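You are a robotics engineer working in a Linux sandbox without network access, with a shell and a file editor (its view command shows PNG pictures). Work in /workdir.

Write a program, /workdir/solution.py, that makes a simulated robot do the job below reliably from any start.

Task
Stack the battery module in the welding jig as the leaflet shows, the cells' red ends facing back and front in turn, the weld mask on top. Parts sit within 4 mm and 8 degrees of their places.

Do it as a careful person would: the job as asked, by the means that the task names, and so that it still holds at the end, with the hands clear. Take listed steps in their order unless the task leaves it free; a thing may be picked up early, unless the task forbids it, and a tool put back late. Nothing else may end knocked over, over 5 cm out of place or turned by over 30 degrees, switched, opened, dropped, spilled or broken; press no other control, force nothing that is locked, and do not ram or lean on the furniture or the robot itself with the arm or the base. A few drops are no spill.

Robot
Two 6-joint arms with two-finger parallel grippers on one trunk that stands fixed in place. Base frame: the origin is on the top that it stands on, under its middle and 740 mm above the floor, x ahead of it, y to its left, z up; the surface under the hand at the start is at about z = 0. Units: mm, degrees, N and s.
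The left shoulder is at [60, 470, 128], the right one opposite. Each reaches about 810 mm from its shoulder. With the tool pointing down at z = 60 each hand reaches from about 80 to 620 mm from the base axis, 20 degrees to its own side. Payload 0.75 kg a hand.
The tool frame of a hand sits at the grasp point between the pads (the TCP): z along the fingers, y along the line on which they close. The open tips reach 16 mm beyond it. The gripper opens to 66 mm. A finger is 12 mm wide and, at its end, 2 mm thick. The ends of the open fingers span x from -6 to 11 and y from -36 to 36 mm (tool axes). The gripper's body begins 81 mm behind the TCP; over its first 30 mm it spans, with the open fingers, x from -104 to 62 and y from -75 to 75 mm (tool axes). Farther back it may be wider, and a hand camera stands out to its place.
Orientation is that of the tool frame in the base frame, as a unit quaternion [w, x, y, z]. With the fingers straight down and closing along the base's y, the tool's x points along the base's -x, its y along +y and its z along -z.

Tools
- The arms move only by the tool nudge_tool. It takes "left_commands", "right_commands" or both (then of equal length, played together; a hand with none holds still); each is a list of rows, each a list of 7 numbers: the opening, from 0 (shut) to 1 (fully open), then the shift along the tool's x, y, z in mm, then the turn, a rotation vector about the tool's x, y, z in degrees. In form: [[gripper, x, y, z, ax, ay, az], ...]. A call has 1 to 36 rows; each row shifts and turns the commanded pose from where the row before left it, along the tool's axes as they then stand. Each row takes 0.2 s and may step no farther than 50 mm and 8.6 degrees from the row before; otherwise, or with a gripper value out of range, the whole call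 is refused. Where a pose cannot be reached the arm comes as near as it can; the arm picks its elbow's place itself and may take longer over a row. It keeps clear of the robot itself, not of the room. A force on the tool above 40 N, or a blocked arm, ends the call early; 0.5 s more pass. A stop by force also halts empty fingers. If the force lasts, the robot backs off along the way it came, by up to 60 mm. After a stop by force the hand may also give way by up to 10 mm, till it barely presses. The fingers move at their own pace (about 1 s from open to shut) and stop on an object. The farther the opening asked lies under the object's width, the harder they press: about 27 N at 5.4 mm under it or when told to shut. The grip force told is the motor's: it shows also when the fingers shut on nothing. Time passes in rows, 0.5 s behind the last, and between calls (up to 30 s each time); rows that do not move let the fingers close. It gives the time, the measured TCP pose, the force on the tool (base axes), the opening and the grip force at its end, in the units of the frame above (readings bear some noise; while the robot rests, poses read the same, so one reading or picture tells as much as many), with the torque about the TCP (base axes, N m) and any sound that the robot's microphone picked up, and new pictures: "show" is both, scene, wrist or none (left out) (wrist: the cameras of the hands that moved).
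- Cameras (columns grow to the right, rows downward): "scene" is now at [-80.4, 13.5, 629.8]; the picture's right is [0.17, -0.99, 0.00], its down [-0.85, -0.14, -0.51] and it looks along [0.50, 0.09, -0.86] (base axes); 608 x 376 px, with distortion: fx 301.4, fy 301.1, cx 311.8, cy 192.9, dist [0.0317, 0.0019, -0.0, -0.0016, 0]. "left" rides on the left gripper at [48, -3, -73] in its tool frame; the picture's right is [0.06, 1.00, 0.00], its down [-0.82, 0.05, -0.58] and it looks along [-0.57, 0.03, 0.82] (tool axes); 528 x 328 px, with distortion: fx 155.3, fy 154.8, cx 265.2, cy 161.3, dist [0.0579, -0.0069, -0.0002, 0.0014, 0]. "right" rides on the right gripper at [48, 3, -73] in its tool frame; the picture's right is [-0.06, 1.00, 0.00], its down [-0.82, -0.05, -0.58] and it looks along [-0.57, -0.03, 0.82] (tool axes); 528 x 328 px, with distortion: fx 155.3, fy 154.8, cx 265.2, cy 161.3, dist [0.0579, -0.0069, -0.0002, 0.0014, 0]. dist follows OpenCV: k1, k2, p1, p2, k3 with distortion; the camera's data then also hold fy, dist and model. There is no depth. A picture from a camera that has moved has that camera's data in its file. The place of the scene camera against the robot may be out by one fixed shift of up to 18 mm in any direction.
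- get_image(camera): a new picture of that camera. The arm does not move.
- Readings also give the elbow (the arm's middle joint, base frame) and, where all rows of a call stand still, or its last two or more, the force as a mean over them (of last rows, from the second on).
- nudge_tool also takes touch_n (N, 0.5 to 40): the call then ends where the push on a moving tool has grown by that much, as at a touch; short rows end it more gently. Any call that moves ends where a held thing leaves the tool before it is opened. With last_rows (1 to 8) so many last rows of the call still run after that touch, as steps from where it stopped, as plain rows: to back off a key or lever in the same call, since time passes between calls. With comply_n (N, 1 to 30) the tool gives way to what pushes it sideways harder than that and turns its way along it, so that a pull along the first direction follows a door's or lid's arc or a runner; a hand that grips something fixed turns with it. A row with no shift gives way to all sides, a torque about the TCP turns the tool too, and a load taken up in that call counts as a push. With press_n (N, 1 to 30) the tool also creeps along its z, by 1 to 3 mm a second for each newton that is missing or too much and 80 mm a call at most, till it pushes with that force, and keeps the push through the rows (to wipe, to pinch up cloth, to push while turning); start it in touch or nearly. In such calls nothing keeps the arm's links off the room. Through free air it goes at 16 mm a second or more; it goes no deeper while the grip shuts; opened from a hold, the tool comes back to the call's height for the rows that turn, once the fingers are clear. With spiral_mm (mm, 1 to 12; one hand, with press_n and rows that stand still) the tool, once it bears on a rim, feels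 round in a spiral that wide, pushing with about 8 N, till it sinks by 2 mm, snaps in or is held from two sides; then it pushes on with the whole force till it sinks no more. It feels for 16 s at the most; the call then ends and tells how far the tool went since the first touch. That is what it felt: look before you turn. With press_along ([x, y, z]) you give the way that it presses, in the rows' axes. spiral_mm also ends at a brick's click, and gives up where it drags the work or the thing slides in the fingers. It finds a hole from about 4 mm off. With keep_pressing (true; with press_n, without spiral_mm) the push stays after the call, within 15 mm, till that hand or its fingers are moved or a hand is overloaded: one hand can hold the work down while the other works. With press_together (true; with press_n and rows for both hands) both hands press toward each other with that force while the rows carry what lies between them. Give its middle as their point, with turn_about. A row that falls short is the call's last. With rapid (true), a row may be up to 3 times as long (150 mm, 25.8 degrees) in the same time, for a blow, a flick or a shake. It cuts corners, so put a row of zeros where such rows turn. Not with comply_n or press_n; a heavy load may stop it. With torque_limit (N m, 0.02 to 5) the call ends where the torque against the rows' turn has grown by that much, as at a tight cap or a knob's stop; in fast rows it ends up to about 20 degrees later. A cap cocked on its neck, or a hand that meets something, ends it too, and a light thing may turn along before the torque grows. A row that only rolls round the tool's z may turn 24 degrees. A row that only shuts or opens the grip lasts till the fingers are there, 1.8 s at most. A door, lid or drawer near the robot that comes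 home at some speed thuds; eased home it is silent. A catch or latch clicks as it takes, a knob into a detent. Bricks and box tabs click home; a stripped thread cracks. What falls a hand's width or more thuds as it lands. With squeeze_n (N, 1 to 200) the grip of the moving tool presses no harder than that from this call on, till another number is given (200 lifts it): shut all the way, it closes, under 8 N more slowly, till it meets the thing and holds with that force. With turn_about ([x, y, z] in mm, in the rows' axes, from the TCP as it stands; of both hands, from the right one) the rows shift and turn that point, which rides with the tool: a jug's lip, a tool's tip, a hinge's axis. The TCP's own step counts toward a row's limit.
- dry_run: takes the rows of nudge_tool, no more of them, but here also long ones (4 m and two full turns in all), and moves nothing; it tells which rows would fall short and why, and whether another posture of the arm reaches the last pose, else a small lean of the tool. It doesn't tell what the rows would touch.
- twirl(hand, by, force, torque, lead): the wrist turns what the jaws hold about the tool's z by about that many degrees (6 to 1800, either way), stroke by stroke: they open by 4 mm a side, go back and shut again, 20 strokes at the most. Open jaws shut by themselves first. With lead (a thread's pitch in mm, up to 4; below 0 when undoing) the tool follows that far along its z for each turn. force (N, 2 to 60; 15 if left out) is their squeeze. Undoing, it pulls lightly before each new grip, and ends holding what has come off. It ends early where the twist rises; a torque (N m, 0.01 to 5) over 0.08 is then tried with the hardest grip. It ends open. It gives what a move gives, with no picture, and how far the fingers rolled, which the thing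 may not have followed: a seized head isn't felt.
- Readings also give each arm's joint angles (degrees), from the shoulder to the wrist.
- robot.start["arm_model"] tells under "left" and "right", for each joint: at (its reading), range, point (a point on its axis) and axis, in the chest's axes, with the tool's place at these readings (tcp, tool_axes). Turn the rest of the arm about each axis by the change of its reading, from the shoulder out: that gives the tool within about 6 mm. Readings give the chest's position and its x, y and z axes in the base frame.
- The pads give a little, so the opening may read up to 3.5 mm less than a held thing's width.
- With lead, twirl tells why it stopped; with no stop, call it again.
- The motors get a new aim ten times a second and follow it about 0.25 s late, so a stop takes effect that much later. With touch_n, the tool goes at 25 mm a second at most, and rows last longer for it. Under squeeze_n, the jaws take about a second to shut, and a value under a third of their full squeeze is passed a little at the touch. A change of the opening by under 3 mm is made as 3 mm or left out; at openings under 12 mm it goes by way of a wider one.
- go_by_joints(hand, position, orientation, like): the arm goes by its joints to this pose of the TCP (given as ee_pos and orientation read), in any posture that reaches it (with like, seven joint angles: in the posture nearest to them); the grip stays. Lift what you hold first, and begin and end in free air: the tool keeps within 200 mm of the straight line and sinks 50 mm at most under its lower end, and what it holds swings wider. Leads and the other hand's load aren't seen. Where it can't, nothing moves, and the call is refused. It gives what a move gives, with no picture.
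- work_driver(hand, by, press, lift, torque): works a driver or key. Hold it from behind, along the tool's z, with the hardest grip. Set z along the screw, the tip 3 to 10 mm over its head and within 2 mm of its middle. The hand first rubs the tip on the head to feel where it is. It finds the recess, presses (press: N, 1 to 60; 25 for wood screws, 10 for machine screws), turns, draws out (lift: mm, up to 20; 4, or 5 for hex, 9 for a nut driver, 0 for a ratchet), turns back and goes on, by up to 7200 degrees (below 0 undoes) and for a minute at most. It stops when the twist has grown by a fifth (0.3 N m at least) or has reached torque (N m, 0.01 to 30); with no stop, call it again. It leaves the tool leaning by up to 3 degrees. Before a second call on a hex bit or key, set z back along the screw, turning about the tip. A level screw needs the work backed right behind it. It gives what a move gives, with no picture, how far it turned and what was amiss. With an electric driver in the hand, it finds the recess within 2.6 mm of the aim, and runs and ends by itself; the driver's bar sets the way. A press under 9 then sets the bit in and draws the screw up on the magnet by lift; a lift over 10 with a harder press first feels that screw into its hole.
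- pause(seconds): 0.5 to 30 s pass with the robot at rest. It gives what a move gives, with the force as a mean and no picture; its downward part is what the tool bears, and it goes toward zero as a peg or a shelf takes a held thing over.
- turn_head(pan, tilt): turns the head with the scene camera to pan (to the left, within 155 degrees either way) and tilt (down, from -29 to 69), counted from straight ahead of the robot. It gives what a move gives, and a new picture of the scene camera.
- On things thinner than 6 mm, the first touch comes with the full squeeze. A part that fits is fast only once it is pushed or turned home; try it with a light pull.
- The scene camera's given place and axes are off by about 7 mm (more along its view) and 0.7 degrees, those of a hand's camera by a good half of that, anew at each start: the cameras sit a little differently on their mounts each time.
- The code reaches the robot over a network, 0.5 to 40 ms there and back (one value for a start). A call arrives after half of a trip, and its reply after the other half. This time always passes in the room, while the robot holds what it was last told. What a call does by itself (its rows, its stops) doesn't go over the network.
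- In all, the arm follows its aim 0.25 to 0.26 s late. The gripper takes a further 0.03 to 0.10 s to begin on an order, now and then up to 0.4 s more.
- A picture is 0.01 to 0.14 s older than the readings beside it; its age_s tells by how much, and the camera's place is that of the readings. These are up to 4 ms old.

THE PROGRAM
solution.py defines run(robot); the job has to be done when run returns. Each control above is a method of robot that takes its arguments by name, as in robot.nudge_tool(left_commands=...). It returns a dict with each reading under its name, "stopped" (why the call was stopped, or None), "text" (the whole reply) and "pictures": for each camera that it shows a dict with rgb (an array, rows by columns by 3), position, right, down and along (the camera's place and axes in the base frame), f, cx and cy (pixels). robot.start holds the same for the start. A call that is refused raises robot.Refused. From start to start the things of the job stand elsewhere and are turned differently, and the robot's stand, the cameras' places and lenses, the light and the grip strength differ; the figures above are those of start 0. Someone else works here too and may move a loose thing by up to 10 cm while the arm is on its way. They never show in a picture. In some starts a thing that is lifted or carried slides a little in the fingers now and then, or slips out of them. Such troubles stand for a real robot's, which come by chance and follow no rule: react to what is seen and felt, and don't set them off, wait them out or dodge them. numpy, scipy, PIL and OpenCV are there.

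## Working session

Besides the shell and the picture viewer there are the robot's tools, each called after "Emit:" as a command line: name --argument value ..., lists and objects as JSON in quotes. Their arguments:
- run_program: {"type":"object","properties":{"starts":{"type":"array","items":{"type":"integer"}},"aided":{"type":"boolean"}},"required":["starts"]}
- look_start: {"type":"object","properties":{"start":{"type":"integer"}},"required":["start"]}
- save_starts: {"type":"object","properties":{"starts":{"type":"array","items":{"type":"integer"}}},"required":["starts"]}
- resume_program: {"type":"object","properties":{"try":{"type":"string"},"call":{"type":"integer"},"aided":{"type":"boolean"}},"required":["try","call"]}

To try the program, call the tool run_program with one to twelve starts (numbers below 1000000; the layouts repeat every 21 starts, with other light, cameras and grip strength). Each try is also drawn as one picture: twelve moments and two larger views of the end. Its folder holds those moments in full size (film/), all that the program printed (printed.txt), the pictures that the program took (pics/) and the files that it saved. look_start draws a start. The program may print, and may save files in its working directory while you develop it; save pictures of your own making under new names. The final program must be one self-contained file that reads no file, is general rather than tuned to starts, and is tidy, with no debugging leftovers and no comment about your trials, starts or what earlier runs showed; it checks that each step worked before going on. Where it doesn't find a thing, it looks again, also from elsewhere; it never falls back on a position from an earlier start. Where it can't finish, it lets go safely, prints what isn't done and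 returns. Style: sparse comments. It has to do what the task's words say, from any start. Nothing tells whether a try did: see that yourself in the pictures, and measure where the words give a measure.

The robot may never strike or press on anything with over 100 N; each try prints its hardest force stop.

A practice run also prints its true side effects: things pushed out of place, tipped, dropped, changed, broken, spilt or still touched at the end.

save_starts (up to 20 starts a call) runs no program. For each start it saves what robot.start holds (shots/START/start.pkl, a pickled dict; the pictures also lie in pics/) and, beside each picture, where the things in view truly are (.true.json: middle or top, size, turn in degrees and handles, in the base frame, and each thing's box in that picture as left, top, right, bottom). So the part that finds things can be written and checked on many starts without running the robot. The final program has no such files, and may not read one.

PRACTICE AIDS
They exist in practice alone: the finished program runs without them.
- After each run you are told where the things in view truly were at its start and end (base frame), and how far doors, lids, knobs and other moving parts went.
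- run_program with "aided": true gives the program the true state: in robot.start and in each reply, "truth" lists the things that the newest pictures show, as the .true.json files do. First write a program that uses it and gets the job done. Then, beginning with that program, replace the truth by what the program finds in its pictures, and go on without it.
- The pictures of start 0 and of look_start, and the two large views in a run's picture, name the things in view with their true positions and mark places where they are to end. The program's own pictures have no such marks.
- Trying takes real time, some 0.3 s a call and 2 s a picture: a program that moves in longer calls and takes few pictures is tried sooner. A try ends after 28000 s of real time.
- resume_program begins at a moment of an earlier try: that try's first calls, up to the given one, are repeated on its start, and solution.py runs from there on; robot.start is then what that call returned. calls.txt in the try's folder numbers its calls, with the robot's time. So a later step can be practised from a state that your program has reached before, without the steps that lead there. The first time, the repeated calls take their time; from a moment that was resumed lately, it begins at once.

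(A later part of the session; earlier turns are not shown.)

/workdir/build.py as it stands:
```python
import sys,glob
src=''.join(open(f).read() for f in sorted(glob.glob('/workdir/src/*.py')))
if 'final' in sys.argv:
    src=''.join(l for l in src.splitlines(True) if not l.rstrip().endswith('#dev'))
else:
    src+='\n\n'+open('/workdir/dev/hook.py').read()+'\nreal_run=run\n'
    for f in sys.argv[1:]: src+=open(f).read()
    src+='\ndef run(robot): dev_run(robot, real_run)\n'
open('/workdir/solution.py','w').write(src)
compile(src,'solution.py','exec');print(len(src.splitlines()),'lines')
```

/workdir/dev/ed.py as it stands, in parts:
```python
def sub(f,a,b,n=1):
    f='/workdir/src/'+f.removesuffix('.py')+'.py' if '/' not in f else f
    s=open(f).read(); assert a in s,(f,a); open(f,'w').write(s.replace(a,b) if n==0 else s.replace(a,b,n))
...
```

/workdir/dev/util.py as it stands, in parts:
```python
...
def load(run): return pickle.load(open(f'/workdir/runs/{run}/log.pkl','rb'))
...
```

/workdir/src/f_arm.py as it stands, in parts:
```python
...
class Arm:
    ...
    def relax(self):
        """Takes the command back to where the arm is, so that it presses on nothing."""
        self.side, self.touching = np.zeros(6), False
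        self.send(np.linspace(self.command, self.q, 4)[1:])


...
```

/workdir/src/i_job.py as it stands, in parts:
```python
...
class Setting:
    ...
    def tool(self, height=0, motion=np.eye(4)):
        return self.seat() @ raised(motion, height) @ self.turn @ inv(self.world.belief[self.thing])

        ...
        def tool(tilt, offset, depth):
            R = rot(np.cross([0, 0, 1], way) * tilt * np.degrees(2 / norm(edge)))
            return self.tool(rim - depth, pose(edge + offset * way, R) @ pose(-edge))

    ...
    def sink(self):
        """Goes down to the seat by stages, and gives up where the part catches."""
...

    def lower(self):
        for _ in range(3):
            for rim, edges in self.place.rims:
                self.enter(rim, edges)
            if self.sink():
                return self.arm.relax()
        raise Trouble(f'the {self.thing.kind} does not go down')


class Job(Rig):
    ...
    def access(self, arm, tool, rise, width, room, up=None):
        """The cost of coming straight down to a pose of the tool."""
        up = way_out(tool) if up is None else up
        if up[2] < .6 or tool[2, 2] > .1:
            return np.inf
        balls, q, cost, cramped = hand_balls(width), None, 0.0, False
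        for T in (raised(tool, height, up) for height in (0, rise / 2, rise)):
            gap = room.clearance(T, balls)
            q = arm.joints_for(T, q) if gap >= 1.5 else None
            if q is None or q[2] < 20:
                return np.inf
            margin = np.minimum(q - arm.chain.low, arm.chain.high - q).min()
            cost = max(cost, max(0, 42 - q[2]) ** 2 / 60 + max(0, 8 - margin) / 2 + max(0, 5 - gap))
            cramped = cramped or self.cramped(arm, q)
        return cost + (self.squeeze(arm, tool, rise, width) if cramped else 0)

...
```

```bash
cd /workdir; for r in 45 46 48 49 50; do echo == $r; grep -E "carry|width|TROUBLE|put |depth|DROP|FAILED|shed" runs/043_start$r/notes.txt | cut -c1-150 | head -42; done
```

```text
== 45
132 carry mask left [221.1 378.3   0.   -0.    0.  168.6] lean 0.00 15.40 0.00 False
141 width 13.70
143 depth 17.50 17.07
156 DROP mask [ 121.5  225.3  124.   124.6    5.6 -124.6]
213 carry mask left [173.3 230.   44.3  19.2 178.8  -0.5] lean 90.00 25 0 True
226 width 19.80
228 depth 18.93 19.30
229 put mask False [  66.2  166.2   14.5   45.5   18.9 -128.6]
320 carry carrier right [ 203.1 -285.8    0.1   -0.    -0.    -0.6] lean 0.00 12.20 0.00 False
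331 width 10.00
333 depth 7.30 8.01
344 DROP carrier [ 261.2 -271.1  124.   -22.   -88.   -22. ]
371 carry carrier right [ 277.  -283.8    0.    -0.     0.   -21. ] lean 0.00 12.20 0.00 False
380 width 10.10
382 depth 7.30 7.18
388 DROP carrier [ 137.6 -202.6  124.   126.3    2.1 -126.3]
410 carry carrier right [ 157.6 -166.9    0.     0.     0.   178.8] lean 0.00 12.20 0.00 False
419 width 10.00
421 depth 7.30 7.71
426 DROP carrier [ 223.9 -278.1  124.  -107.    34.2  107. ]
== 46
111 carry mask left [120.6 252.9   0.1   0.   -0.1  24.9] lean 0.00 15.40 0.00 False
125 width 13.70
129 depth 17.50 17.59
136 DROP mask [ 125.6  170.9  124.   126.5    1.7 -126.5]
185 carry mask left [125.7 186.8  35.4  15.9 133.9  -7.4] lean 90.00 25 0 True
200 width 19.30
202 depth 17.68 18.00
203 put mask False [  66.2  126.2   14.5   45.5   18.9 -128.6]
334 carry carrier right [ 226.6 -344.     0.1   -0.1   -0.    -1.2] lean 0.00 12.20 0.00 False
343 width 10.10
345 depth 7.30 7.71
357 DROP carrier [ 163.6 -155.4  124.   123.9    7.  -123.9]
410 TROUBLE no hand can bring the carrier to its place
445 carry carrier right [  70.1 -169.7    7.9   18.7   -5.3  148.2] lean 15.00 12.20 0.00 True
463 width 10.10
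465 depth 5.48 6.47
465 put carrier False [380. -40.   0.   0.   0.   0.]
== 48
96 carry mask left [213.1 306.4  -0.   -0.    0.  173.8] lean 0.00 15.40 0.00 False
107 width 13.90
109 depth 17.50 16.96
117 DROP mask [181.4 245.3 124.   26.5 -87.1  26.5]
167 carry mask left [ 210.6  272.1   34.6 -163.8   -8.5  -69.5] lean 90.00 25 0 True
175 width 20.10
176 TROUBLE the left arm stopped: stopped in row 4 (left hand): the held thing left the tool; the commanded pose is now the measured one
196 carry mask left [ 204.6  273.9   34.7 -164.4   -5.7  -70.3] lean 90.00 25 0 True
213 width 11.20
214 TROUBLE the left arm stopped: stopped in row 4 (left hand): the held thing left the tool; the commanded pose is now the measured one
237 carry mask left [202.4 273.4  34.2  -4.  133.7   1.1] lean 90.00 25 0 True
245 width 22.40
247 depth 19.85 21.31
248 put mask False [  66.2  126.2   14.5   45.5   18.9 -128.6]
321 put mask False [  66.2  126.2   14.5   45.5   18.9 -128.6]
419 carry mask right [  86.2   78.1   34.9   -2.7 -134.3   -2. ] lean 90.00 25 0 True
453 width 20.10
455 depth 19.20 19.52
455 put mask False [ 60.  271.2  14.5 -30.5  30.5  86.2]
515 put mask False [ 60.  271.2  14.5 -30.5  30.5  86.2]
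563 TROUBLE the right arm stopped: stopped in row 6 (right hand): the arm was blocked; the commanded pose is now the measured one
564 put mask False [ 60.  271.2  14.5 -30.5  30.5  86.2]
618 put mask False [100.  271.2  14.5 -30.5  30.5  86.2]
659 put mask False [ 60.  271.2  14.5 -30.5  30.5  86.2]
681 TROUBLE the mask cannot be put down
683 put mask False [ 60.  271.2  14.5 -30.5  30.5  86.2]
709 put mask False [100.  271.2  14.5 -30.5  30.5  86.2]
750 put mask False [ 60.  271.2  14.5 -30.5  30.5  86.2]
772 TROUBLE the mask cannot be put down
774 put mask False [ 60.  271.2  14.5 -30.5  30.5  86.2]
780 put mask False [100.  271.2  14.5 -30.5  30.5  86.2]
838 put mask False [ 60.  271.2  14.5 -30.5  30.5  86.2]
877 TROUBLE the mask cannot be put down
879 put mask False [ 60.  271.2  14.5 -30.5  30.5  86.2]
903 put mask False [100.  271.2  14.5 -30.5  30.5  86.2]
928 put mask False [ 60.  271.2  14.5 -30.5  30.5  86.2]
950 TROUBLE the mask cannot be put down
951 put mask False [ 60.  271.2  14.5 -30.5  30.5  86.2]
976 put mask False [100.  271.2  14.5 -30.5  30.5  86.2]
1017 put mask False [ 60.  271.2  14.5 -30.5  30.5  86.2]
1039 TROUBLE the mask cannot be put down
1041 put mask False [ 60.  271.2  14.5 -30.5  30.5  86.2]
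== 49
100 carry mask left [208.5 410.6   0.1  -0.   -0.  170.1] lean 20.00 15.40 0.00 False
112 width 13.60
114 depth 15.79 15.37
123 DROP mask [ 275.6 -269.8  124.  -115.5   21.9  115.5]
155 carry mask right [ 283.4 -266.4    0.    -0.    -0.   144.6] lean 0.00 15.40 0.00 False
167 width 13.60
169 depth 17.50 17.68
171 DROP mask [ 254.7 -260.9  124.    36.8   84.4  -36.8]
204 carry mask right [ 222.5 -219.3   44.  -166.3   67.6   -0.7] lean 90.00 25 0 True
226 width 19.80
228 depth 19.82 19.85
229 put mask False [ 291.2 -240.    14.5    0.    39.     0. ]
242 TROUBLE the right arm stopped: stopped in row 13 (right hand): the held thing left the tool; the commanded pose is now the measured one
274 TROUBLE the mask is not where it should be
333 carry carrier right [  48.7 -242.2    0.1   -0.1    0.    -9. ] lean 0.00 12.20 0.00 False
348 width 10.00
353 depth 7.30 7.00
358 DROP carrier [ 163.7 -215.2  124.  -123.1    8.7  123.1]
377 carry carrier right [ 191.6 -173.4   15.1   -1.8   -0.3  -20.9] lean 10.00 12.20 0.00 False
387 width 10.00
389 depth 6.43 7.71
408 DROP carrier [ 145.6 -196.1  124.    -6.9  -89.8   -6.9]
433 carry carrier right [ 150.4 -209.9   12.6   -5.1    7.6  167.8] lean 0.00 12.20 0.00 False
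442 width 10.20
444 depth 7.30 5.94
446 DROP carrier [ 122.5 -149.4  124.     1.1  -90.     1.1]
490 carry carrier right [ 158.  -162.7    9.    -5.9   14.8   44.1] lean 0.00 12.20 0.00 True
499 width 10.00
501 depth 5.65 6.03
501 put carrier False [  60. -200.    0.    0.    0.  135.]
== 50
87 carry mask left [216.4 407.4   0.1   0.   -0.    3.7] lean 0.00 15.40 0.00 False
116 carry mask left [218.3 408.   -0.2   0.1   0.1   3.4] lean 0.00 15.40 0.00 False
131 width 13.80
133 depth 17.50 17.41
146 DROP mask [ 140.3  178.7  124.  -125.7    3.4  125.7]
174 TROUBLE no hand can bring the mask to its place
214 carry mask left [138.9 184.1  35.4 160.6 -15.3  67.7] lean 90.00 25 0 True
225 width 20.70
227 depth 20.27 19.82
228 put mask False [ 53.8 206.2  14.5  15.3  36.9 -43.2]
251 put mask False [ 53.8 206.2  14.5  15.3  36.9 -43.2]
288 put mask False [ 53.8 246.2  14.5  15.3  36.9 -43.2]
323 put mask False [ 93.8 246.2  14.5  15.3  36.9 -43.2]
368 put mask False [ 60.  271.2  14.5 -30.5  30.5  86.2]
426 carry mask left [  57.5  268.2   68.6   -3.4 -176.3  -35.1] lean 90.00 25 0 True
435 width 18.90
439 depth 89.32 91.86
440 put mask False [ 53.8 206.2  14.5  15.3  36.9 -43.2]
533 carry carrier right [ 214.2 -335.     0.1   -0.1    0.1  178.3] lean 0.00 12.20 0.00 False
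544 width 10.20
549 depth 7.30 7.36
559 DROP carrier [ 148.9 -222.6  124.   -17.6  -88.7  -17.6]
588 carry carrier right [ 164.1 -231.7    0.    -0.    -0.   -10.6] lean 0.00 12.20 0.00 False
596 width 10.20
598 depth 7.30 7.15
599 DROP carrier [ 233.8 -262.5  124.   -18.1  -88.7  -18.1]
623 carry carrier right [ 245.4 -244.2    0.    -0.     0.   -27.7] lean 10.00 12.20 0.00 False
633 width 10.20
635 depth 6.43 6.66
637 DROP carrier [ 236.  -245.9  124.  -115.    22.8  115. ]
```

```bash
cd /workdir; cat dev/hook.py; cat dev/x_flip.py; cat dev/ed.py
```

```text
import pickle, time, traceback, os
np.set_printoptions(precision=1, suppress=True, linewidth=200)
CALLS, NOTES, FITS, ARMS = [], [], [], []
def note(*a):
    s = f'{len(CALLS)} ' + ' '.join(f'{x:.2f}' if isinstance(x, (float, np.floating)) else str(x) for x in a)
    NOTES.append(s)
def note_fit(view, thing, fit):
    d = untwist(inv(fit.guess) @ fit.T)
    r = dict(call=view.call, cam=getattr(view.source, 'hand', 'scene'), kind=thing.kind, held=bool(thing.holder), score=fit.score, seen=fit.seen, T=fit.T, guess=fit.guess,
             prior=fit.prior, cov=fit.cov, C=view.T.copy(), width=view.width, mount=view.mount, others=[(next(k for k, v in SHAPES.items() if v is s), T) for s, T in fit.others],
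             hidden=np.packbits(view.hidden))
    if hasattr(fit, 'edges'): r.update(uv=fit.edges.uv.astype('float32'), offset=fit.offset.astype('float32'))
    FITS.append(r)
    note('  fit', len(FITS) - 1, thing.kind, 'held' if thing.holder else '', fit.score, int(fit.seen), d, 'chi', float(np.sqrt(d @ np.linalg.solve(fit.prior, d))))
def note_arm(arm):
    ARMS.append(dict(call=len(CALLS), hand=arm.hand, q=arm.q.copy(), command=np.array(arm.command), side=arm.side.copy(), band=arm.band.copy(), tool=arm.tool()))
import io
class Saver(pickle.Pickler):
    def persistent_id(self, o):
        if isinstance(o, type) and globals().get(o.__name__) is o: return ('cls', o.__name__)
        if isinstance(o, Shape): return ('shape', next(k for k, v in SHAPES.items() if v is o))
        if isinstance(o, Grip): return ('grip', next((k, v.grips.index(o)) for k, v in SHAPES.items() if o in v.grips))
        if isinstance(o, Recorder) or type(o).__name__ == 'Fake': return ('robot', 0)
def checkpoint(job):
    f = io.BytesIO(); Saver(f).dump(job); STATES[len(CALLS)] = f.getvalue(); note('checkpoint', len(job.todo))
def restore(data, robot):
    class Loader(pickle.Unpickler):
        def persistent_load(self, p): return globals()[p[1]] if p[0] == 'cls' else SHAPES[p[1]] if p[0] == 'shape' else SHAPES[p[1][0]].grips[p[1][1]] if p[0] == 'grip' else robot
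    return Loader(io.BytesIO(data)).load()
STATES = {}
class Recorder:
    def __init__(self, robot):
        self.inner, self.start, self.Refused = robot, robot.start, robot.Refused
    def __getattr__(self, name):
        f = getattr(self.inner, name)
        def call(**k):
            r = f(**k)
            d = {a: b for a, b in r.items() if a not in ('pictures',)}
            d['pictures'] = {c: {a: b for a, b in p.items() if a != 'rgb'} for c, p in r.get('pictures', {}).items()}
            CALLS.append((name, k, d))
            if r.get('stopped'): note('STOPPED', r['stopped'])
            return r
        return call
def dev_run(robot, main):
    t = time.time(); c = time.process_time()
    try:
        main(Recorder(robot))
    except Exception:
        note(traceback.format_exc()); print(traceback.format_exc()[-120:])
    print('calls', len(CALLS), 'wall', int(time.time() - t), 'cpu', int(time.process_time() - c))
    open('notes.txt', 'w').write('\n'.join(NOTES) + '\n')
    start = dict(robot.start); start['pictures'] = {c: {a: b for a, b in p.items() if a != 'rgb'} for c, p in start.get('pictures', {}).items()}
    pickle.dump(dict(calls=CALLS, fits=FITS, arms=ARMS, start=start, states=STATES), open('log.pkl', 'wb'))
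class Upright(Exception): pass
_pick = Job.pick
def flip(job, t, rng):
    w = job.world
    for _ in range(3):
        try:
            if t.lost: job.refind(t)
            if t.lost or tilt_of(w.where(t)) > 7: return
            cost, arm, grip = job.takes(t, w.where(t))[0]
            _pick(job, arm, t, grip)
            clear = job.clearance(arm); room = Room(w); balls = shape_balls(t.shape)
            for k in range(12000):
                xy = [rng.uniform(120, 430), rng.uniform(-330, 330)]; yaw = rng.uniform(0, 360)
                P = pose([*xy, 124], yaw=yaw) @ pose(R=rot([0, rng.choice([-1, 1]) * 90, 0])); tool = P @ grip.T
                if room.clearance(pose([*xy, 0], yaw=yaw), balls, False) < 10 - k / 500 or clear(tool) < 8: continue
                q = arm.joints_for(tool)
                if q is not None and q[2] > 25 and not job.cramped(arm, q) and arm.chain.links(q)[1][3:, 2].min() > 90: break
            else:
                note('no drop pose'); job.unload(arm); return
            job.go(arm, tool); note('DROP', t.kind, untwist(P))
            arm.set_opening(45); job.lose(arm); t.haunts = [Place(None, P)]
            arm.move(arm.tool() @ pose([0, 0, -45]), 20); arm.move(raised(arm.tool(), 40), 20)
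            job.refind(t)
        except Trouble as e:
            note('flip trouble', e); job.recover(e)
def pick(self, arm, thing, grip):
    if not grip.rescue: 
        self.go(arm, raised(grip.way_in(self.world.where(thing))[0], 50)); self.sight(arm, thing, [3, 3, .3, .1, .1, 4])
        raise Upright()
    return _pick(self, arm, thing, grip)
Job.pick = pick
def real_run(robot):
    job = Job(robot); job.survey(); steps = job.steps(); res = []
    rng = np.random.default_rng(int(robot.start['left_ee_pos'][0] * 10) + int(robot.start['right_ee_pos'][1] * 10) % 1000)
    for kind in ('mask', 'carrier'):
        t = next(t for t in job.world.things if t.kind == kind)
        flip(job, t, rng)
        job.todo = [s for s in steps if s[0] == kind]; checkpoint(job)
        tilt = 'lost' if t.lost else int(tilt_of(job.world.where(t)))
        try: job.fill(*job.todo[0])
        except Upright: res.append((kind, tilt, 'ok'))
        except Trouble as e: note('FAILED', kind, e); res.append((kind, tilt, 'FAIL'))
        note('RESULT', res[-1]); job.withdraw()
    print(res)
def sub(f,a,b,n=1):
    f='/workdir/src/'+f.removesuffix('.py')+'.py' if '/' not in f else f
    s=open(f).read(); assert a in s,(f,a); open(f,'w').write(s.replace(a,b) if n==0 else s.replace(a,b,n))
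def cut(f,a,b,new=''):
    f='/workdir/src/'+f.removesuffix('.py')+'.py' if '/' not in f else f
    s=open(f).read(); i=s.index(a); j=s.index(b,i) if b else len(s); open(f,'w').write(s[:i]+new+s[j:])
```

```bash
cd /workdir; cat > /tmp/w.py <<'E'
import pickle,sys
for r,a,b,h in ((45,224,262,'left'),(46,198,236,'left'),(48,243,275,'left'),(48,451,490,'right'),(49,224,243,'right'),(50,223,252,'left')):
    L=pickle.load(open(f'/workdir/runs/043_start{r}/log.pkl','rb'))
    print(r,[(i+1,round(c[2].get(h+'_gripper_width',-1),1)) for i,c in list(enumerate(L['calls']))[a:b] if h+'_gripper_width' in c[2]])
E
python /tmp/w.py
```

```text
45 [(225, 27.8), (226, 19.8), (227, 19.2), (228, 19.2), (252, 18.9), (253, 18.9), (254, 18.9), (255, 18.9), (256, 18.9), (257, 18.9), (258, 18.9), (259, 4.7), (260, 4.7), (261, 4.7), (262, 15.9)]
46 [(199, 27.9), (200, 19.3), (201, 19.1), (202, 19.1), (214, 4.6), (215, 4.6), (216, 4.6), (217, 4.8), (218, 5.0), (219, 5.0), (220, 4.6), (221, 4.8), (222, 4.8), (223, 4.6), (224, 5.0), (225, 5.0), (226, 4.6), (227, 4.8), (228, 4.6), (229, 4.6), (230, 5.0), (231, 5.0), (232, 4.8), (233, 16.0), (234, 15.8)]
48 [(244, 27.9), (245, 22.4), (246, 20.3), (247, 20.3), (265, 19.2), (266, 18.8), (267, 18.6), (268, 18.6), (269, 18.8), (270, 18.8), (271, 18.6), (272, 18.4), (273, 18.4), (274, 18.6), (275, 18.6)]
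48 [(452, 27.9), (453, 20.1), (454, 19.2), (455, 19.2), (460, 19.2), (461, 19.2), (462, 18.8), (463, 18.8), (464, 18.8), (465, 18.8), (466, 18.8), (467, 18.8), (468, 18.8), (469, 18.8), (470, 18.8), (471, 18.8), (472, 18.8), (473, 18.8), (474, 18.8), (475, 18.8), (476, 18.8), (477, 18.8), (478, 18.8), (479, 18.8), (480, 18.8), (481, 18.8), (482, 18.8), (483, 18.8), (484, 18.8), (485, 18.8), (486, 18.8), (487, 18.8), (488, 18.8), (489, 18.8), (490, 18.8)]
49 [(225, 28.0), (226, 19.8), (227, 19.4), (228, 19.4), (240, 0.0), (241, 0.0), (242, 10.0), (243, 10.0)]
50 [(224, 28.2), (225, 20.7), (226, 19.6), (227, 19.6), (235, 19.6), (236, 19.6), (237, 19.6), (238, 19.4), (239, 19.0), (240, 19.0), (241, 18.9), (242, 18.9), (243, 18.9), (244, 18.9), (245, 19.0), (246, 19.0), (247, 18.9), (248, 19.2), (249, 19.0), (250, 19.0)]
```

```bash
cd /workdir; cat src/e_kin.py; grep -n "class Room" -A48 src/g_world.py
```

```text
# ---------------------------------------------------------------- kinematics and estimation

JOINTS = [0, 1, 3, 4, 5, 6]


class Chain:
    """The six moving joints of an arm."""

    def __init__(self, model, chest):
        self.zero = np.array(model['at'], float)[JOINTS]
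        self.point = np.array(model['point'], float)[JOINTS] + chest
        self.axis = np.array(model['axis'], float)[JOINTS]
        self.axis /= norm(self.axis, 1)[:, None]
        self.low, self.high = np.array(model['range'], float)[JOINTS].T + [[3], [-3]]
        self.tool = pose(np.array(model['tcp']) + chest, rigid(np.array(model['tool_axes']).T))
        self.wrist = apply(inv(self.tool), self.point[4])
        self.span = .992 * (norm(self.point[2] - self.point[1]) + norm(self.point[4] - self.point[2]))

    def links(self, q):
        R, t, axes, points = np.eye(3), np.zeros(3), [], []
        for a, p, d in zip(self.axis, self.point, q - self.zero):
            axes.append(R @ a)
            points.append(R @ p + t)
            turn = rot(a * d)
            t, R = t + R @ (p - turn @ p), R @ turn
        return np.array(axes), np.array(points), pose(t, R) @ self.tool

    def fk(self, q):
        return self.links(q)[2]

    def jacobian(self, q):
        axes, points, T = self.links(q)
        return T, np.c_[np.cross(axes, T[:3, 3] - points) @ T[:3, :3] * RAD, axes @ T[:3, :3]].T

    def torque(self, q):
        """Torque of the arm's own weight about each joint."""
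        axes, points, T = self.links(q)
        tau = np.zeros(6)
        for n, centre, weight in ((2, points[1:3].mean(0), 8), (3, points[[2, 4]].mean(0), 7.5), (6, apply(T, [-10, 0, -120]), 9)):
            tau[:n] += (axes * np.cross(centre - points, [0, 0, -weight / 1000])).sum(1)[:n]
        return tau

    def solve(self, T, q):
        scale = np.array([1, 1, 1, 3, 3, 3.0])
        for _ in range(25):
            here, J = self.jacobian(q)
            miss = untwist(inv(here) @ T) * scale
            if np.abs(miss).max() < 2e-3:
                return q
            J = J * scale[:, None]
            step = np.linalg.solve(J.T @ J + .01 * np.eye(6), J.T @ miss)
            q = q + step * min(1, 25 / np.abs(step).max())

    def ik(self, T, near=None):
        """Joints for the pose T, elbow up and not stretched out, or None."""
        wrist = apply(T, self.wrist) - self.point[1]
        if norm(wrist) > self.span:
            return None
        if near is None:
            near = np.array([self.zero[0], 5, 70, 0, 95, 0.0])
            here = self.fk(near)[:3, 3] - self.point[1]
            near[0] += self.axis[0, 2] * wrap(np.degrees(np.arctan2(wrist[1], wrist[0]) - np.arctan2(here[1], here[0])))
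            here, J = self.jacobian(near)
            near[5] = J[5, 5] * yaw_of(inv(here) @ T)
        q = self.solve(T, near)
        return q if q is not None and self.allows(q) else None

    def allows(self, q):
        return (q > self.low).all() and (q < self.high).all() and q[2] > 14 and q[4] > 20


class Belief:
    """One Gaussian estimate of all poses and of the errors of arms and cameras."""

    def __init__(self):
        self.value, self.slot, self.cov = {}, {}, np.zeros((0, 0))

    def __getitem__(self, key):
        return self.value[key]

    def set(self, key, value, cov):
        if key not in self.slot:
            self.slot[key] = slice(len(self.cov), len(self.cov) + 6)
            self.cov = np.pad(self.cov, (0, 6))
        s = self.slot[key]
        self.cov[s], self.cov[:, s] = 0, 0
        self.value[key], self.cov[s, s] = value, cov

    def loosen(self, key, cov):
        s = self.slot[key]
        self.cov[s, s] += cov

    def fade(self, key, keep, cov):
        s = self.slot[key]
        self.value[key] = self.value[key] * keep
        self.cov[s] *= keep
        self.cov[:, s] *= keep
        self.cov[s, s] += (1 - keep ** 2) * cov

    def matrix(self, terms):
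        H = np.zeros((6, len(self.cov)))
        for key, block in terms:
            H[:, self.slot[key]] += block
        return H

    def update(self, H, before, change, after):
        """A fit has moved the quantity H x by `change` and its covariance from `before` to `after`."""
        K = self.cov @ H.T @ np.linalg.inv(before)
        self.cov -= K @ (before - after) @ K.T
        self.cov = (self.cov + self.cov.T) / 2
        dx = K @ change
        for key, s in self.slot.items():
            v = self.value[key]
            self.value[key] = v @ twist(dx[s]) if v.ndim == 2 else v + dx[s]
244:class Room:
245-    """The boxes that a hand and its load must keep clear of."""
246-
247-    def __init__(self, world, without=(), extra=()):
248-        shapes = [*((t.shape, world.where(t)) for t in world.known() if not t.holder and t not in without), *extra]
249-        frames = np.array([T @ pose(box.mean(0)) for shape, T in shapes for box in shape.boxes])
250-        self.half = np.concatenate([shape.boxes[:, 1] - shape.boxes[:, 0] for shape, _ in shapes]) / 2
251-        self.centre, self.axes, self.size = frames[:, :3, 3], frames[:, :3, :3], norm(self.half, 1)
252-
253-    def clearance(self, T, balls, floor=True):
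254-        X = apply(T, balls[:, :3])
255-        low, high = X.min(0) - 45, X.max(0) + 45
256-        near = norm(self.centre - np.clip(self.centre, low, high), 1) < self.size
257-        gap = (X[:, 2] - balls[:, 3]).min() if floor else 40.0
258-        if near.any():
259-            axes = self.axes[near].transpose(2, 0, 1)
260-            local = (axes @ X.T - (axes * self.centre[near]).sum(2, keepdims=True)).astype(np.float32)
261-            d = np.abs(local) - self.half[near].T[:, :, None].astype(np.float32)
262-            gap = min(gap, (np.sqrt((np.maximum(d, 0) ** 2).sum(0)) + np.minimum(d.max(0), 0) - balls[:, 3]).min())
263-        return min(gap, 40.0)
264-
265-
266-def shape_balls(shape, T=np.eye(4)):
267-    """Points all over a shape at pose T."""
268-    X = [np.stack(np.meshgrid(*(np.linspace(a, b, int((b - a) / 12) + 2) for a, b in box.T)), -1).reshape(-1, 3) for box in shape.boxes]
269-    X = apply(T, np.concatenate(X))
270-    return np.c_[X, np.zeros(len(X))]
271-
272-
273-def route(arm, goal, clearance, barred):
274-    """A short way in joint space from the arm's place to the goal that keeps well clear of everything, or None."""
275-    error = arm.error(goal)
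276-
277-    def gap(q):
278-        return clearance(arm.chain.fk(q + error))
279-
280-    nodes, least = [arm.q, goal], min(7, gap(arm.q) - 1.5, gap(goal) - 1.5)
281-    for q in (arm.q, goal):
282-        T = arm.tool(q)
283-        inward = np.r_[arm.shoulder[:2] - T[:2, 3], 0]
284-        shifts = [(0, 0, z) for z in (40, 90, 150)] + [(x, 0, z) for x in (-90, 90) for z in (10, 70)]
285-        shifts += [inward / norm(inward) * r + [0, 0, z] for r, z in ((40, 40), (70, 0), (70, 90), (140, 60), (140, 140), (-70, 90))]
286-        nodes += [n for n in (arm.joints_for(pose(s) @ T, q) for s in shifts) if n is not None]
287-        nodes.append(np.array([q[0], -5, 74, 0, 111, q[5]]))
288-    random = np.random.default_rng(0)
289-
290-    def freedom(q):
291-        return gap(q) + .1 * arm.chain.fk(q)[2, 3]
292-
```

```bash
cd /workdir; sed -n 1,290p src/g_world.py
```

```text
# ---------------------------------------------------------------- what is where

NOISE = spread([.15, .15, .25, .1, .1, .08])
SURE = np.zeros((6, 6))
ROUGH = [8, 8, .5, .2, .2, 4]
LINKS = ('link', 'black link', 'red link')
NO_KNOB = [(x, y, 15, 'orange', 1) for x in (-4, 0, 4) for y in (-2, 2)]


def swung(angle, pads=PADS):
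    return pads @ pose(R=rot([0, angle, 0])) @ inv(pads)


def shifted(near, pads, doubt):
    """The fit of a held thing that has moved down, along the pads or round them, if that explains the picture much better."""
    moves = [(down, 0, 0) for down in range(-6, 19, 4)] + [(0, along, 0) for along in (-6, -3, 3, 6)]
    moves += [(down, 0, swing) for down in (-5, 0) for swing in (-15, -10, -5, 5, 10, 15)]
    if near.score < near.shape.need:
        moves += itertools.product(range(-8, 29, 4), range(-12, 13, 3), range(-18, 19, 6))
    ahead = pads[:3, 0] * [1, 1, 0]
    guesses = [near.guess @ swung(swing, pads) @ pose(along * ahead - [0, 0, down]) for down, along, swing in moves]
    fit = hunt(near.view, near.shape, guesses, near.prior + doubt, near.others, Fit.evidence)
    gain = .15 if near.shape in [SHAPES[kind] for kind in LINKS] else .04
    if fit and fit.score > max(near.score + gain, .4) and fit.evidence() > near.evidence() + .07 * near.seen:
        return fit


class Thing:
    """Its pose is kept in the frame of the arm that holds it, else of the base it rests in, else of the robot."""

    def __init__(self, kind, base=None):
        self.kind, self.shape = kind, SHAPES[kind]
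        self.holder, self.base, self.place, self.haunts, self.tried = None, base, None, [], []
        self.lost = self.done = self.handled = False


class World:
    def __init__(self, robot):
        self.belief = Belief()
        self.arms = [Arm(robot, hand, self.belief) for hand in ('left', 'right')]
        self.head = Head(robot, self.belief)
        self.things, self.area = [], None
        self.stand = self.add('stand', np.eye(4), np.zeros(6))

    def add(self, kind, T=None, sigmas=ROUGH, base=None):
        thing = Thing(kind, base)
        self.things.append(thing)
        self.locate(thing, np.eye(4) if T is None else T, sigmas, base)
        thing.lost = T is None
        return thing

    def locate(self, thing, T, sigmas, base=None):
        thing.base, thing.lost = base, False
        self.belief.set(thing, T, spread(sigmas))

    def lay(self, thing, T):
        """Takes a thing to lie on the table at about this pose."""
        self.locate(thing, T, np.zeros(6))
        self.belief.loosen(thing, spread([2, 2, .5, .3, .3, 2], pose(R=T[:3, :3].T)))

    def known(self):
        return [t for t in self.things if not t.lost and not (t.base and t.base.lost)]

    def where(self, thing):
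        T = self.belief[thing]
        return thing.holder.tool() @ T if thing.holder else self.belief[thing.base] @ T if thing.base else T

    def in_the_way(self, view, thing, T):
        """The other things that may hide a thing at pose T in the camera's frame, in that frame."""
        def extent(shape, pose_):
            X = apply(pose_, shape.corners.reshape(-1, 3))
            return (X[:, :2] / np.maximum(X[:, 2:], 1)).min(0), (X[:, :2] / np.maximum(X[:, 2:], 1)).max(0)
        low, high = extent(thing.shape, T)
        found = []
        for other in self.things:
            if other is not thing and other.kind != 'table' and (other in self.known() or other.base is thing):
                To = T @ self.belief[other] if other.base is thing else inv(view.T) @ self.where(other)
                a, b = extent(other.shape, To)
                if (a < high + .1).all() and (b > low - .1).all():
                    found.append((other.shape, To))
        return found

    def match(self, view, thing, doubt=SURE, shape=None):
        """The fit of a thing where it is expected, with some added doubt."""
        belief, source, own = self.belief, view.source, thing.holder is view.source
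        C, terms = (belief[source.mount], [(source.mount, np.eye(6))]) if own else source.camera(view)
        T = inv(C) @ (belief[thing] if own else self.where(thing))
        terms = [(key, -adjoint(inv(T)) @ block) for key, block in terms]
        terms += thing.holder.sway(thing.holder.q, thing) if thing.holder and not own else [(thing, np.eye(6))]
        H = belief.matrix(terms + ([(thing.base, adjoint(inv(belief[thing])))] if thing.base else []))
        others = () if shape else self.in_the_way(view, thing, T)
        return H, Fit(view, shape or thing.shape, T, H @ belief.cov @ H.T + doubt + NOISE, others)

    def see(self, view, thing, need=None, doubt=SURE, shape=None):
        """Whether the thing is where it is expected; if so, all estimates learn from it."""
        H, fit = self.match(view, thing, doubt, shape)
        note_fit(view, thing, fit)  #dev
        if fit.score < (need or thing.shape.need) or fit.seen < 8:
            return False
        # An empty seat has much the same edges as a link, but shows the carrier in place of the knob.
        if thing.base and thing.kind in LINKS and likeness(view, NO_KNOB, view.T @ fit.T) > .6:
            return False
        self.belief.loosen(thing, doubt)
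        self.belief.update(H, fit.prior, untwist(inv(fit.guess) @ fit.T), fit.cov)
        view.T = view.source.camera(view)[0]
        return True

    def see_either(self, view, thing, doubt, wide):
        """The same, but with the wide doubt where that explains the picture much better."""
        near, far = (self.match(view, thing, d)[1] for d in (doubt, wide))
        return self.see(view, thing, doubt=wide if far.evidence() > near.evidence() + .07 * near.seen else doubt)

    def mistaken(self, view, thing):
        """Mends the estimate, and says so, if a part fits the picture better turned round or shifted by a pitch of its holes."""
        fit, shape = self.match(view, thing)[1], thing.shape
        moves = [(pose([0, y, 0]), .05) for y in shape.repeats if y] + [(pose(yaw=180), .02)] * (shape.period == 360)
        gains = [Fit(view, shape, fit.T @ move, fit.prior, fit.others, wide=False).score - fit.score - margin for move, margin in moves]
        if max(gains, default=0) > 0:
            note('  mistaken', thing.kind, fit.score, np.array(gains) * 100)  #dev
            self.locate(thing, self.belief[thing] @ moves[np.argmax(gains)][0], [1, 1, .5, .5, .5, 1], thing.base)
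            return True

    def see_held(self, views, thing):
        """Sees how a thing sits in the fingers, allowing that it has slid or swung round the pads."""
        held = self.belief[thing]
        pads = inv(held) @ PADS
        steady, loose = spread([.3, .05, .3, .05, .4, .1], pads), spread([.7, .2, 1.3, .3, 1.5, .3], pads)
        nears = [self.match(view, thing, steady)[1] for view in views]
        moves = []
        for near, far in ((near, shifted(near, pads, loose)) for near in nears):
            if far:
                move = inv(near.guess) @ far.T
                others = [Fit(n.view, n.shape, n.guess @ move, n.prior + loose / 2, n.others).evidence() - n.evidence() for n in nears if n is not near]
                moves.append((far.evidence() - near.evidence() + sum(others) - .05 * sum(n.seen for n in nears), move))
                note('  shifted', thing.kind, near.view.source.hand, near.score, far.score, untwist(inv(pads) @ move @ pads), others, moves[-1][0])  #dev
        gain, move = max(moves, key=lambda m: m[0], default=(0, None))
        if gain > 0:
            self.belief.set(thing, held @ move, spread([1, .4, 1, .6, 1.2, .6], inv(held @ move) @ PADS))
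        return any([self.see(view, thing, thing.shape.need - .07, steady / len(views)) for view in views])

    def see_fingers(self, view):
        fingers = Thing('stand')
        fingers.holder = view.source
        self.belief.set(fingers, np.eye(4), np.zeros((6, 6)))
        hidden, view.hidden = view.hidden, np.zeros_like(view.hidden)
        found = self.see(view, fingers, .4, shape=finger_shape(view.width))
        view.hidden = hidden
        return found

    def uncovered(self, view, things):
        """Where the picture shows none of these things."""
        cover = np.zeros((view.h, view.w), np.uint8)
        for thing in (t for t in things if t.kind != 'table'):
            for box in apply(inv(view.T) @ self.where(thing), thing.shape.corners):
                X = np.concatenate([np.linspace(box[a], box[a | bit], 8) for a in range(8) for bit in (1, 2, 4) if not a & bit])
                X = X[X[:, 2] > 10]
                if len(X) > 2:
                    cv2.fillConvexPoly(cover, cv2.convexHull(np.round(view.project(X)).astype(np.int32)), 1)
        return 1 - np.maximum(cv2.dilate(cover, np.ones((5, 5))), view.hidden).astype(np.float32)

    def relief(self):
        """A function that tells how far sets of points must and may be raised to rest on the table or on the known things."""
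        heights, corner, pitch = np.zeros((500, 400), np.float32), np.array([-200, -750]), 3
        for box in sorted((box for t in self.known() for box in apply(self.where(t), t.shape.corners)), key=lambda box: box[:, 2].max()):
            cv2.fillConvexPoly(heights, cv2.convexHull(np.round((box[:, :2] - corner) / pitch).astype(np.int32)), box[:, 2].max())
        bounds = np.maximum(cv2.erode(heights, np.ones((3, 3))) - 15, 0), cv2.dilate(heights, np.ones((7, 7))) + 3
        return lambda X: [(View.sample(bound, (X[..., :2] - corner) / pitch) - X[..., 2]).max(1) for bound in bounds]

    def marks(self, thing):
        """The coloured marks of a thing; of a holder, with the parts that are still in it."""
        inside = [self.belief[t][:2, 3] for t in self.things if t.base is thing]
        return [m for m in thing.shape.marks if not thing.shape.holds or m[2] <= thing.shape.top
                or any(abs(m[1] - y) < 16 and abs(m[0] - x) < 45 for x, y in inside)]

    def tumble(self, views, thing, area=None):
        """The likeliest pose of a lost part, which may lie in any way, and its score."""
        def within(view, area, height, margin):
            x, y, _ = view.on_level(np.argwhere(np.ones((view.h, view.w)))[:, ::-1], height).T.reshape(3, view.h, view.w)
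            return (x > area[0] - margin) * (x < area[1] + margin) * (y > area[2] - margin) * (y < area[3] + margin)

        maps = []
        for view in views:
            # A colour counts for the thing unless something else may have it, and its lack counts unless something may hide it.
            own = self.uncovered(view, [t for t in self.known() if t.kind in (thing.kind, 'stand', 'leaflet', 'mask')])
            own *= within(view, self.area, 0, 15) * within(view, area or self.area, 40, 50)
            bare = self.uncovered(view, [t for t in self.known() if t.shape.top > 35])
            frame = np.pad(np.ones((view.h - 2, view.w - 2)), 1)
            tints = {name: view.filled(name) if thing.shape.overturns else view.tint(name) for name in {patch[2] for patch in thing.shape.skin}}
            maps.append({name: cv2.GaussianBlur(tint * own - (1 - tint) * bare, (0, 0), 1.5) * frame for name, tint in tints.items()})
        self.maps = maps  #dev
        return tumble(views, maps, thing.shape, self.relief())

    def pin_down(self, views, thing, poses):
        """Takes a lost part as found if its edges show in two of the views near one of these rough poses."""
        shape, middle = thing.shape, pose(thing.shape.middle)

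        def fits(T, sigmas=(3,) * 6, views=views):
            self.locate(thing, T, np.zeros(6))
            self.belief.loosen(thing, spread(sigmas, middle))
            return [self.match(view, thing)[1] for view in views]

        def best(poses):
            return max(poses, key=lambda T: sum(fit.evidence() for fit in fits(T)))

        poses = [T @ middle @ pose(R=flip) @ inv(middle) for T in poses for flip in FLIPS[:2 + 2 * shape.overturns:360 // shape.period]]
        for _ in range(2 * shape.overturns):
            T = best([fit.view.T @ fit.T for T in poses for fit in fits(T, (4, 4, 6, 2, 7, 2)) if fit.evidence() > 10] or poses)
            poses = [T, *(T @ middle @ move @ inv(middle) for e in (-1, 1) for move in (pose([0, e * PITCH, 0]), pose(R=rot([0, e * 12, 0]))))]
        each = np.array([fit.evidence() for fit in fits(best(poses))])
        thing.lost = (each > 10).sum() < 2 or not [k for k in np.argsort(-each) if self.see(views[k], thing)]
        note('  tumble', len(poses), each, thing.lost, apply(self.belief[thing], thing.shape.middle), self.belief[thing][2, :3])  #dev
        T, lying = self.belief[thing], shape.toppled(self.belief[thing])
        if not thing.lost and (upright(lying) or not shape.overturns) and np.abs(apply(T - lying, shape.corners)).max() < 4.5:
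            self.lay(thing, lying)

    def leads(self, view, thing, area=None, count=1):
        """Where on the table the picture suggests a lost thing, with scores."""
        if not thing.shape.marks:
            return [self.tumble([view], thing, area)]
        yaws = range(0, thing.shape.period, 15 if thing.kind in LINKS else 4)
        return sweep(view, self.marks(thing), area or self.area, yaws, self.uncovered(view, self.known()), count)

    def confirm(self, view, thing, T):
        """Takes a lost thing as found if a hand's picture shows its edges and colours near pose T."""
        turns = (-24, -12, 0, 12, 24) if thing.kind in LINKS else (0,)
        found = []
        for k, rest in enumerate(thing.shape.rests if thing.handled else thing.shape.rests[:1]):
            guesses = [inv(view.T) @ T @ pose(yaw=turn + back) @ rest for turn in turns for back in (0, 180)[:1 + (k > 0)]]
            doubt = spread([4, 4, 1.5, .5, .5, 4], inv(rest))
            fit = hunt(view, thing.shape, guesses, doubt, self.in_the_way(view, thing, inv(view.T) @ T @ rest))
            if fit and fit.seen > 50:
                note('  confirm', thing.kind, k, fit.score, fit.seen, likeness(view, self.marks(thing), flat(view.T @ fit.T @ inv(rest), 0)), untwist(view.T @ fit.T @ inv(rest)))  #dev
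                found.append((fit.score, flat(view.T @ fit.T @ inv(rest), 0), rest))
        score, T, rest = max(found, key=lambda f: f[0], default=(0, T, None))
        if score < .42 or likeness(view, self.marks(thing), T) < (.35 if upright(rest) else .15):
            return False
        self.lay(thing, T @ rest)
        thing.lost = not self.see(view, thing, .36)
        return not thing.lost


class Room:
    """The boxes that a hand and its load must keep clear of."""

    def __init__(self, world, without=(), extra=()):
        shapes = [*((t.shape, world.where(t)) for t in world.known() if not t.holder and t not in without), *extra]
        frames = np.array([T @ pose(box.mean(0)) for shape, T in shapes for box in shape.boxes])
        self.half = np.concatenate([shape.boxes[:, 1] - shape.boxes[:, 0] for shape, _ in shapes]) / 2
        self.centre, self.axes, self.size = frames[:, :3, 3], frames[:, :3, :3], norm(self.half, 1)

    def clearance(self, T, balls, floor=True):
        X = apply(T, balls[:, :3])
        low, high = X.min(0) - 45, X.max(0) + 45
        near = norm(self.centre - np.clip(self.centre, low, high), 1) < self.size
        gap = (X[:, 2] - balls[:, 3]).min() if floor else 40.0
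        if near.any():
            axes = self.axes[near].transpose(2, 0, 1)
            local = (axes @ X.T - (axes * self.centre[near]).sum(2, keepdims=True)).astype(np.float32)
            d = np.abs(local) - self.half[near].T[:, :, None].astype(np.float32)
            gap = min(gap, (np.sqrt((np.maximum(d, 0) ** 2).sum(0)) + np.minimum(d.max(0), 0) - balls[:, 3]).min())
        return min(gap, 40.0)


def shape_balls(shape, T=np.eye(4)):
    """Points all over a shape at pose T."""
    X = [np.stack(np.meshgrid(*(np.linspace(a, b, int((b - a) / 12) + 2) for a, b in box.T)), -1).reshape(-1, 3) for box in shape.boxes]
    X = apply(T, np.concatenate(X))
    return np.c_[X, np.zeros(len(X))]


def route(arm, goal, clearance, barred):
    """A short way in joint space from the arm's place to the goal that keeps well clear of everything, or None."""
    error = arm.error(goal)

    def gap(q):
        return clearance(arm.chain.fk(q + error))

    nodes, least = [arm.q, goal], min(7, gap(arm.q) - 1.5, gap(goal) - 1.5)
    for q in (arm.q, goal):
        T = arm.tool(q)
        inward = np.r_[arm.shoulder[:2] - T[:2, 3], 0]
        shifts = [(0, 0, z) for z in (40, 90, 150)] + [(x, 0, z) for x in (-90, 90) for z in (10, 70)]
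        shifts += [inward / norm(inward) * r + [0, 0, z] for r, z in ((40, 40), (70, 0), (70, 90), (140, 60), (140, 140), (-70, 90))]
        nodes += [n for n in (arm.joints_for(pose(s) @ T, q) for s in shifts) if n is not None]
        nodes.append(np.array([q[0], -5, 74, 0, 111, q[5]]))
    random = np.random.default_rng(0)

    def freedom(q):
```

```bash
cd /workdir/dev; cp -r ../src /tmp/src_043; cat > /tmp/e.py <<'E'
from ed import *
sub('i_job','''    def lower(self):
        for _ in range(3):
''','''    def lower(self):
        # A part pinched by its edge may sit aslant in the fingers, so it is left where the table stops it.
        if self.arm.grip.edgewise:
            with contextlib.suppress(Trouble):
                self.sink()
            return self.arm.relax()
        for _ in range(3):
''')
sub('i_job','''        if up[2] < .6 or tool[2, 2] > .1:
            return np.inf
''','''        # With the hand lying flat, the forearm cannot pass the trunk.
        past_trunk = tool[2, 2] > -.7 and tool[1, 3] * np.sign(arm.shoulder[1]) < -160
        if up[2] < .6 or tool[2, 2] > .1 or past_trunk:
            return np.inf
''')
E
PYTHONPATH=. python /tmp/e.py; cd ..; python build.py; cd dev; cat t_turn.py | head -50; timeout 500 python t_turn.py 1 8 4 2>&1 | tail -30
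```

```text
2400 lines
from t_long import *
def sim(job,t,place,log):
    w=job.world
    def pick(arm,th,g):
        log.append(f'{arm.hand[0]}{g.lean:.0f}/roll{g.skew:.0f}/c{g.cost:.0f}')
        job.belief.set(th,inv(g.T),SURE);th.holder,th.base,arm.held,arm.grip=arm,None,th,g
    def put(arm,p,turn=0):
        th=arm.held;th.holder=arm.held=None;th.place=p;T=p.T@pose(yaw=turn);w.locate(th,T if p.base else th.shape.toppled(T),ROUGH,p.base);log.append('J' if p is place else f'({p.T[0,3]:.0f},{p.T[1,3]:.0f},t{tilt_of(p.T):.0f})')
    def shove(th):
        for arm,o,tool,shift in itertools.islice(job.pushes(th),1):
            w.locate(th,pose(shift)@w.where(th),ROUGH);log.append(f'shove{shift.round()}');return
        log.append('noshove')
    job.pick,job.put,job.shove=pick,put,shove
    for k in range(6):
        try: job.bring([t],place)
        except Trouble as e:
            log.append('!'+str(e)[:12])
            if not log[-2:][0].startswith('shove'): return False
        if t.place is place: return True
    return False
for i in map(int,sys.argv[1:]):
    job,t,vs=get(i);w=job.world;r=job.robot;r.body=job.body;r.dry=0;job.tested={}
    for a in job.arms: r.q[a.hand]=a.q.copy();r.c[a.hand]=np.array(a.command);a.command=a.q;r.c[a.hand]=a.q.copy();a.parked=True
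    lost,T=pickle.load(open(f'/tmp/pin_{i}.pkl','rb'));w.locate(t,T,ROUGH);t.tried=[]
    if t.kind=='mask':
        for x in w.things:
            if not x.base and x.kind in LINKS+('carrier',): x.lost=True
    log=[];t0=time.time();res=sim(job,t,job.todo[0][1],log)
    print(i,t.kind,lost,apply(T,t.shape.middle).round(),T[2,:3],'OK' if res else 'FAIL',' '.join(log),'dry',r.dry,f'{time.time()-t0:.0f}s',flush=True)
1 carrier False [ 198. -240.   14.] [-0.25  0.01 -0.97] OK shove[ 0. 38.  0.] !no hand can  r90/roll0/c15 (97,-120,t39) r20/roll0/c3 J dry 49 5s
8 carrier False [149.  62.  11.] [-0. -0. -1.] OK shove[ -27. -100.    0.] !no hand can  shove[ 0. 38.  0.] !no hand can  shove[-10.  37.   0.] !no hand can  l165/roll0/c21 (100,-160,t180) r90/roll0/c15 (102,-238,t39) r10/roll0/c2 J dry 82 16s
4 carrier True [ 35. -95.  39.] [-0.97  0.03 -0.25] OK r90/roll0/c5 (140,-237,t39) r0/roll0/c1 J dry 39 4s
```

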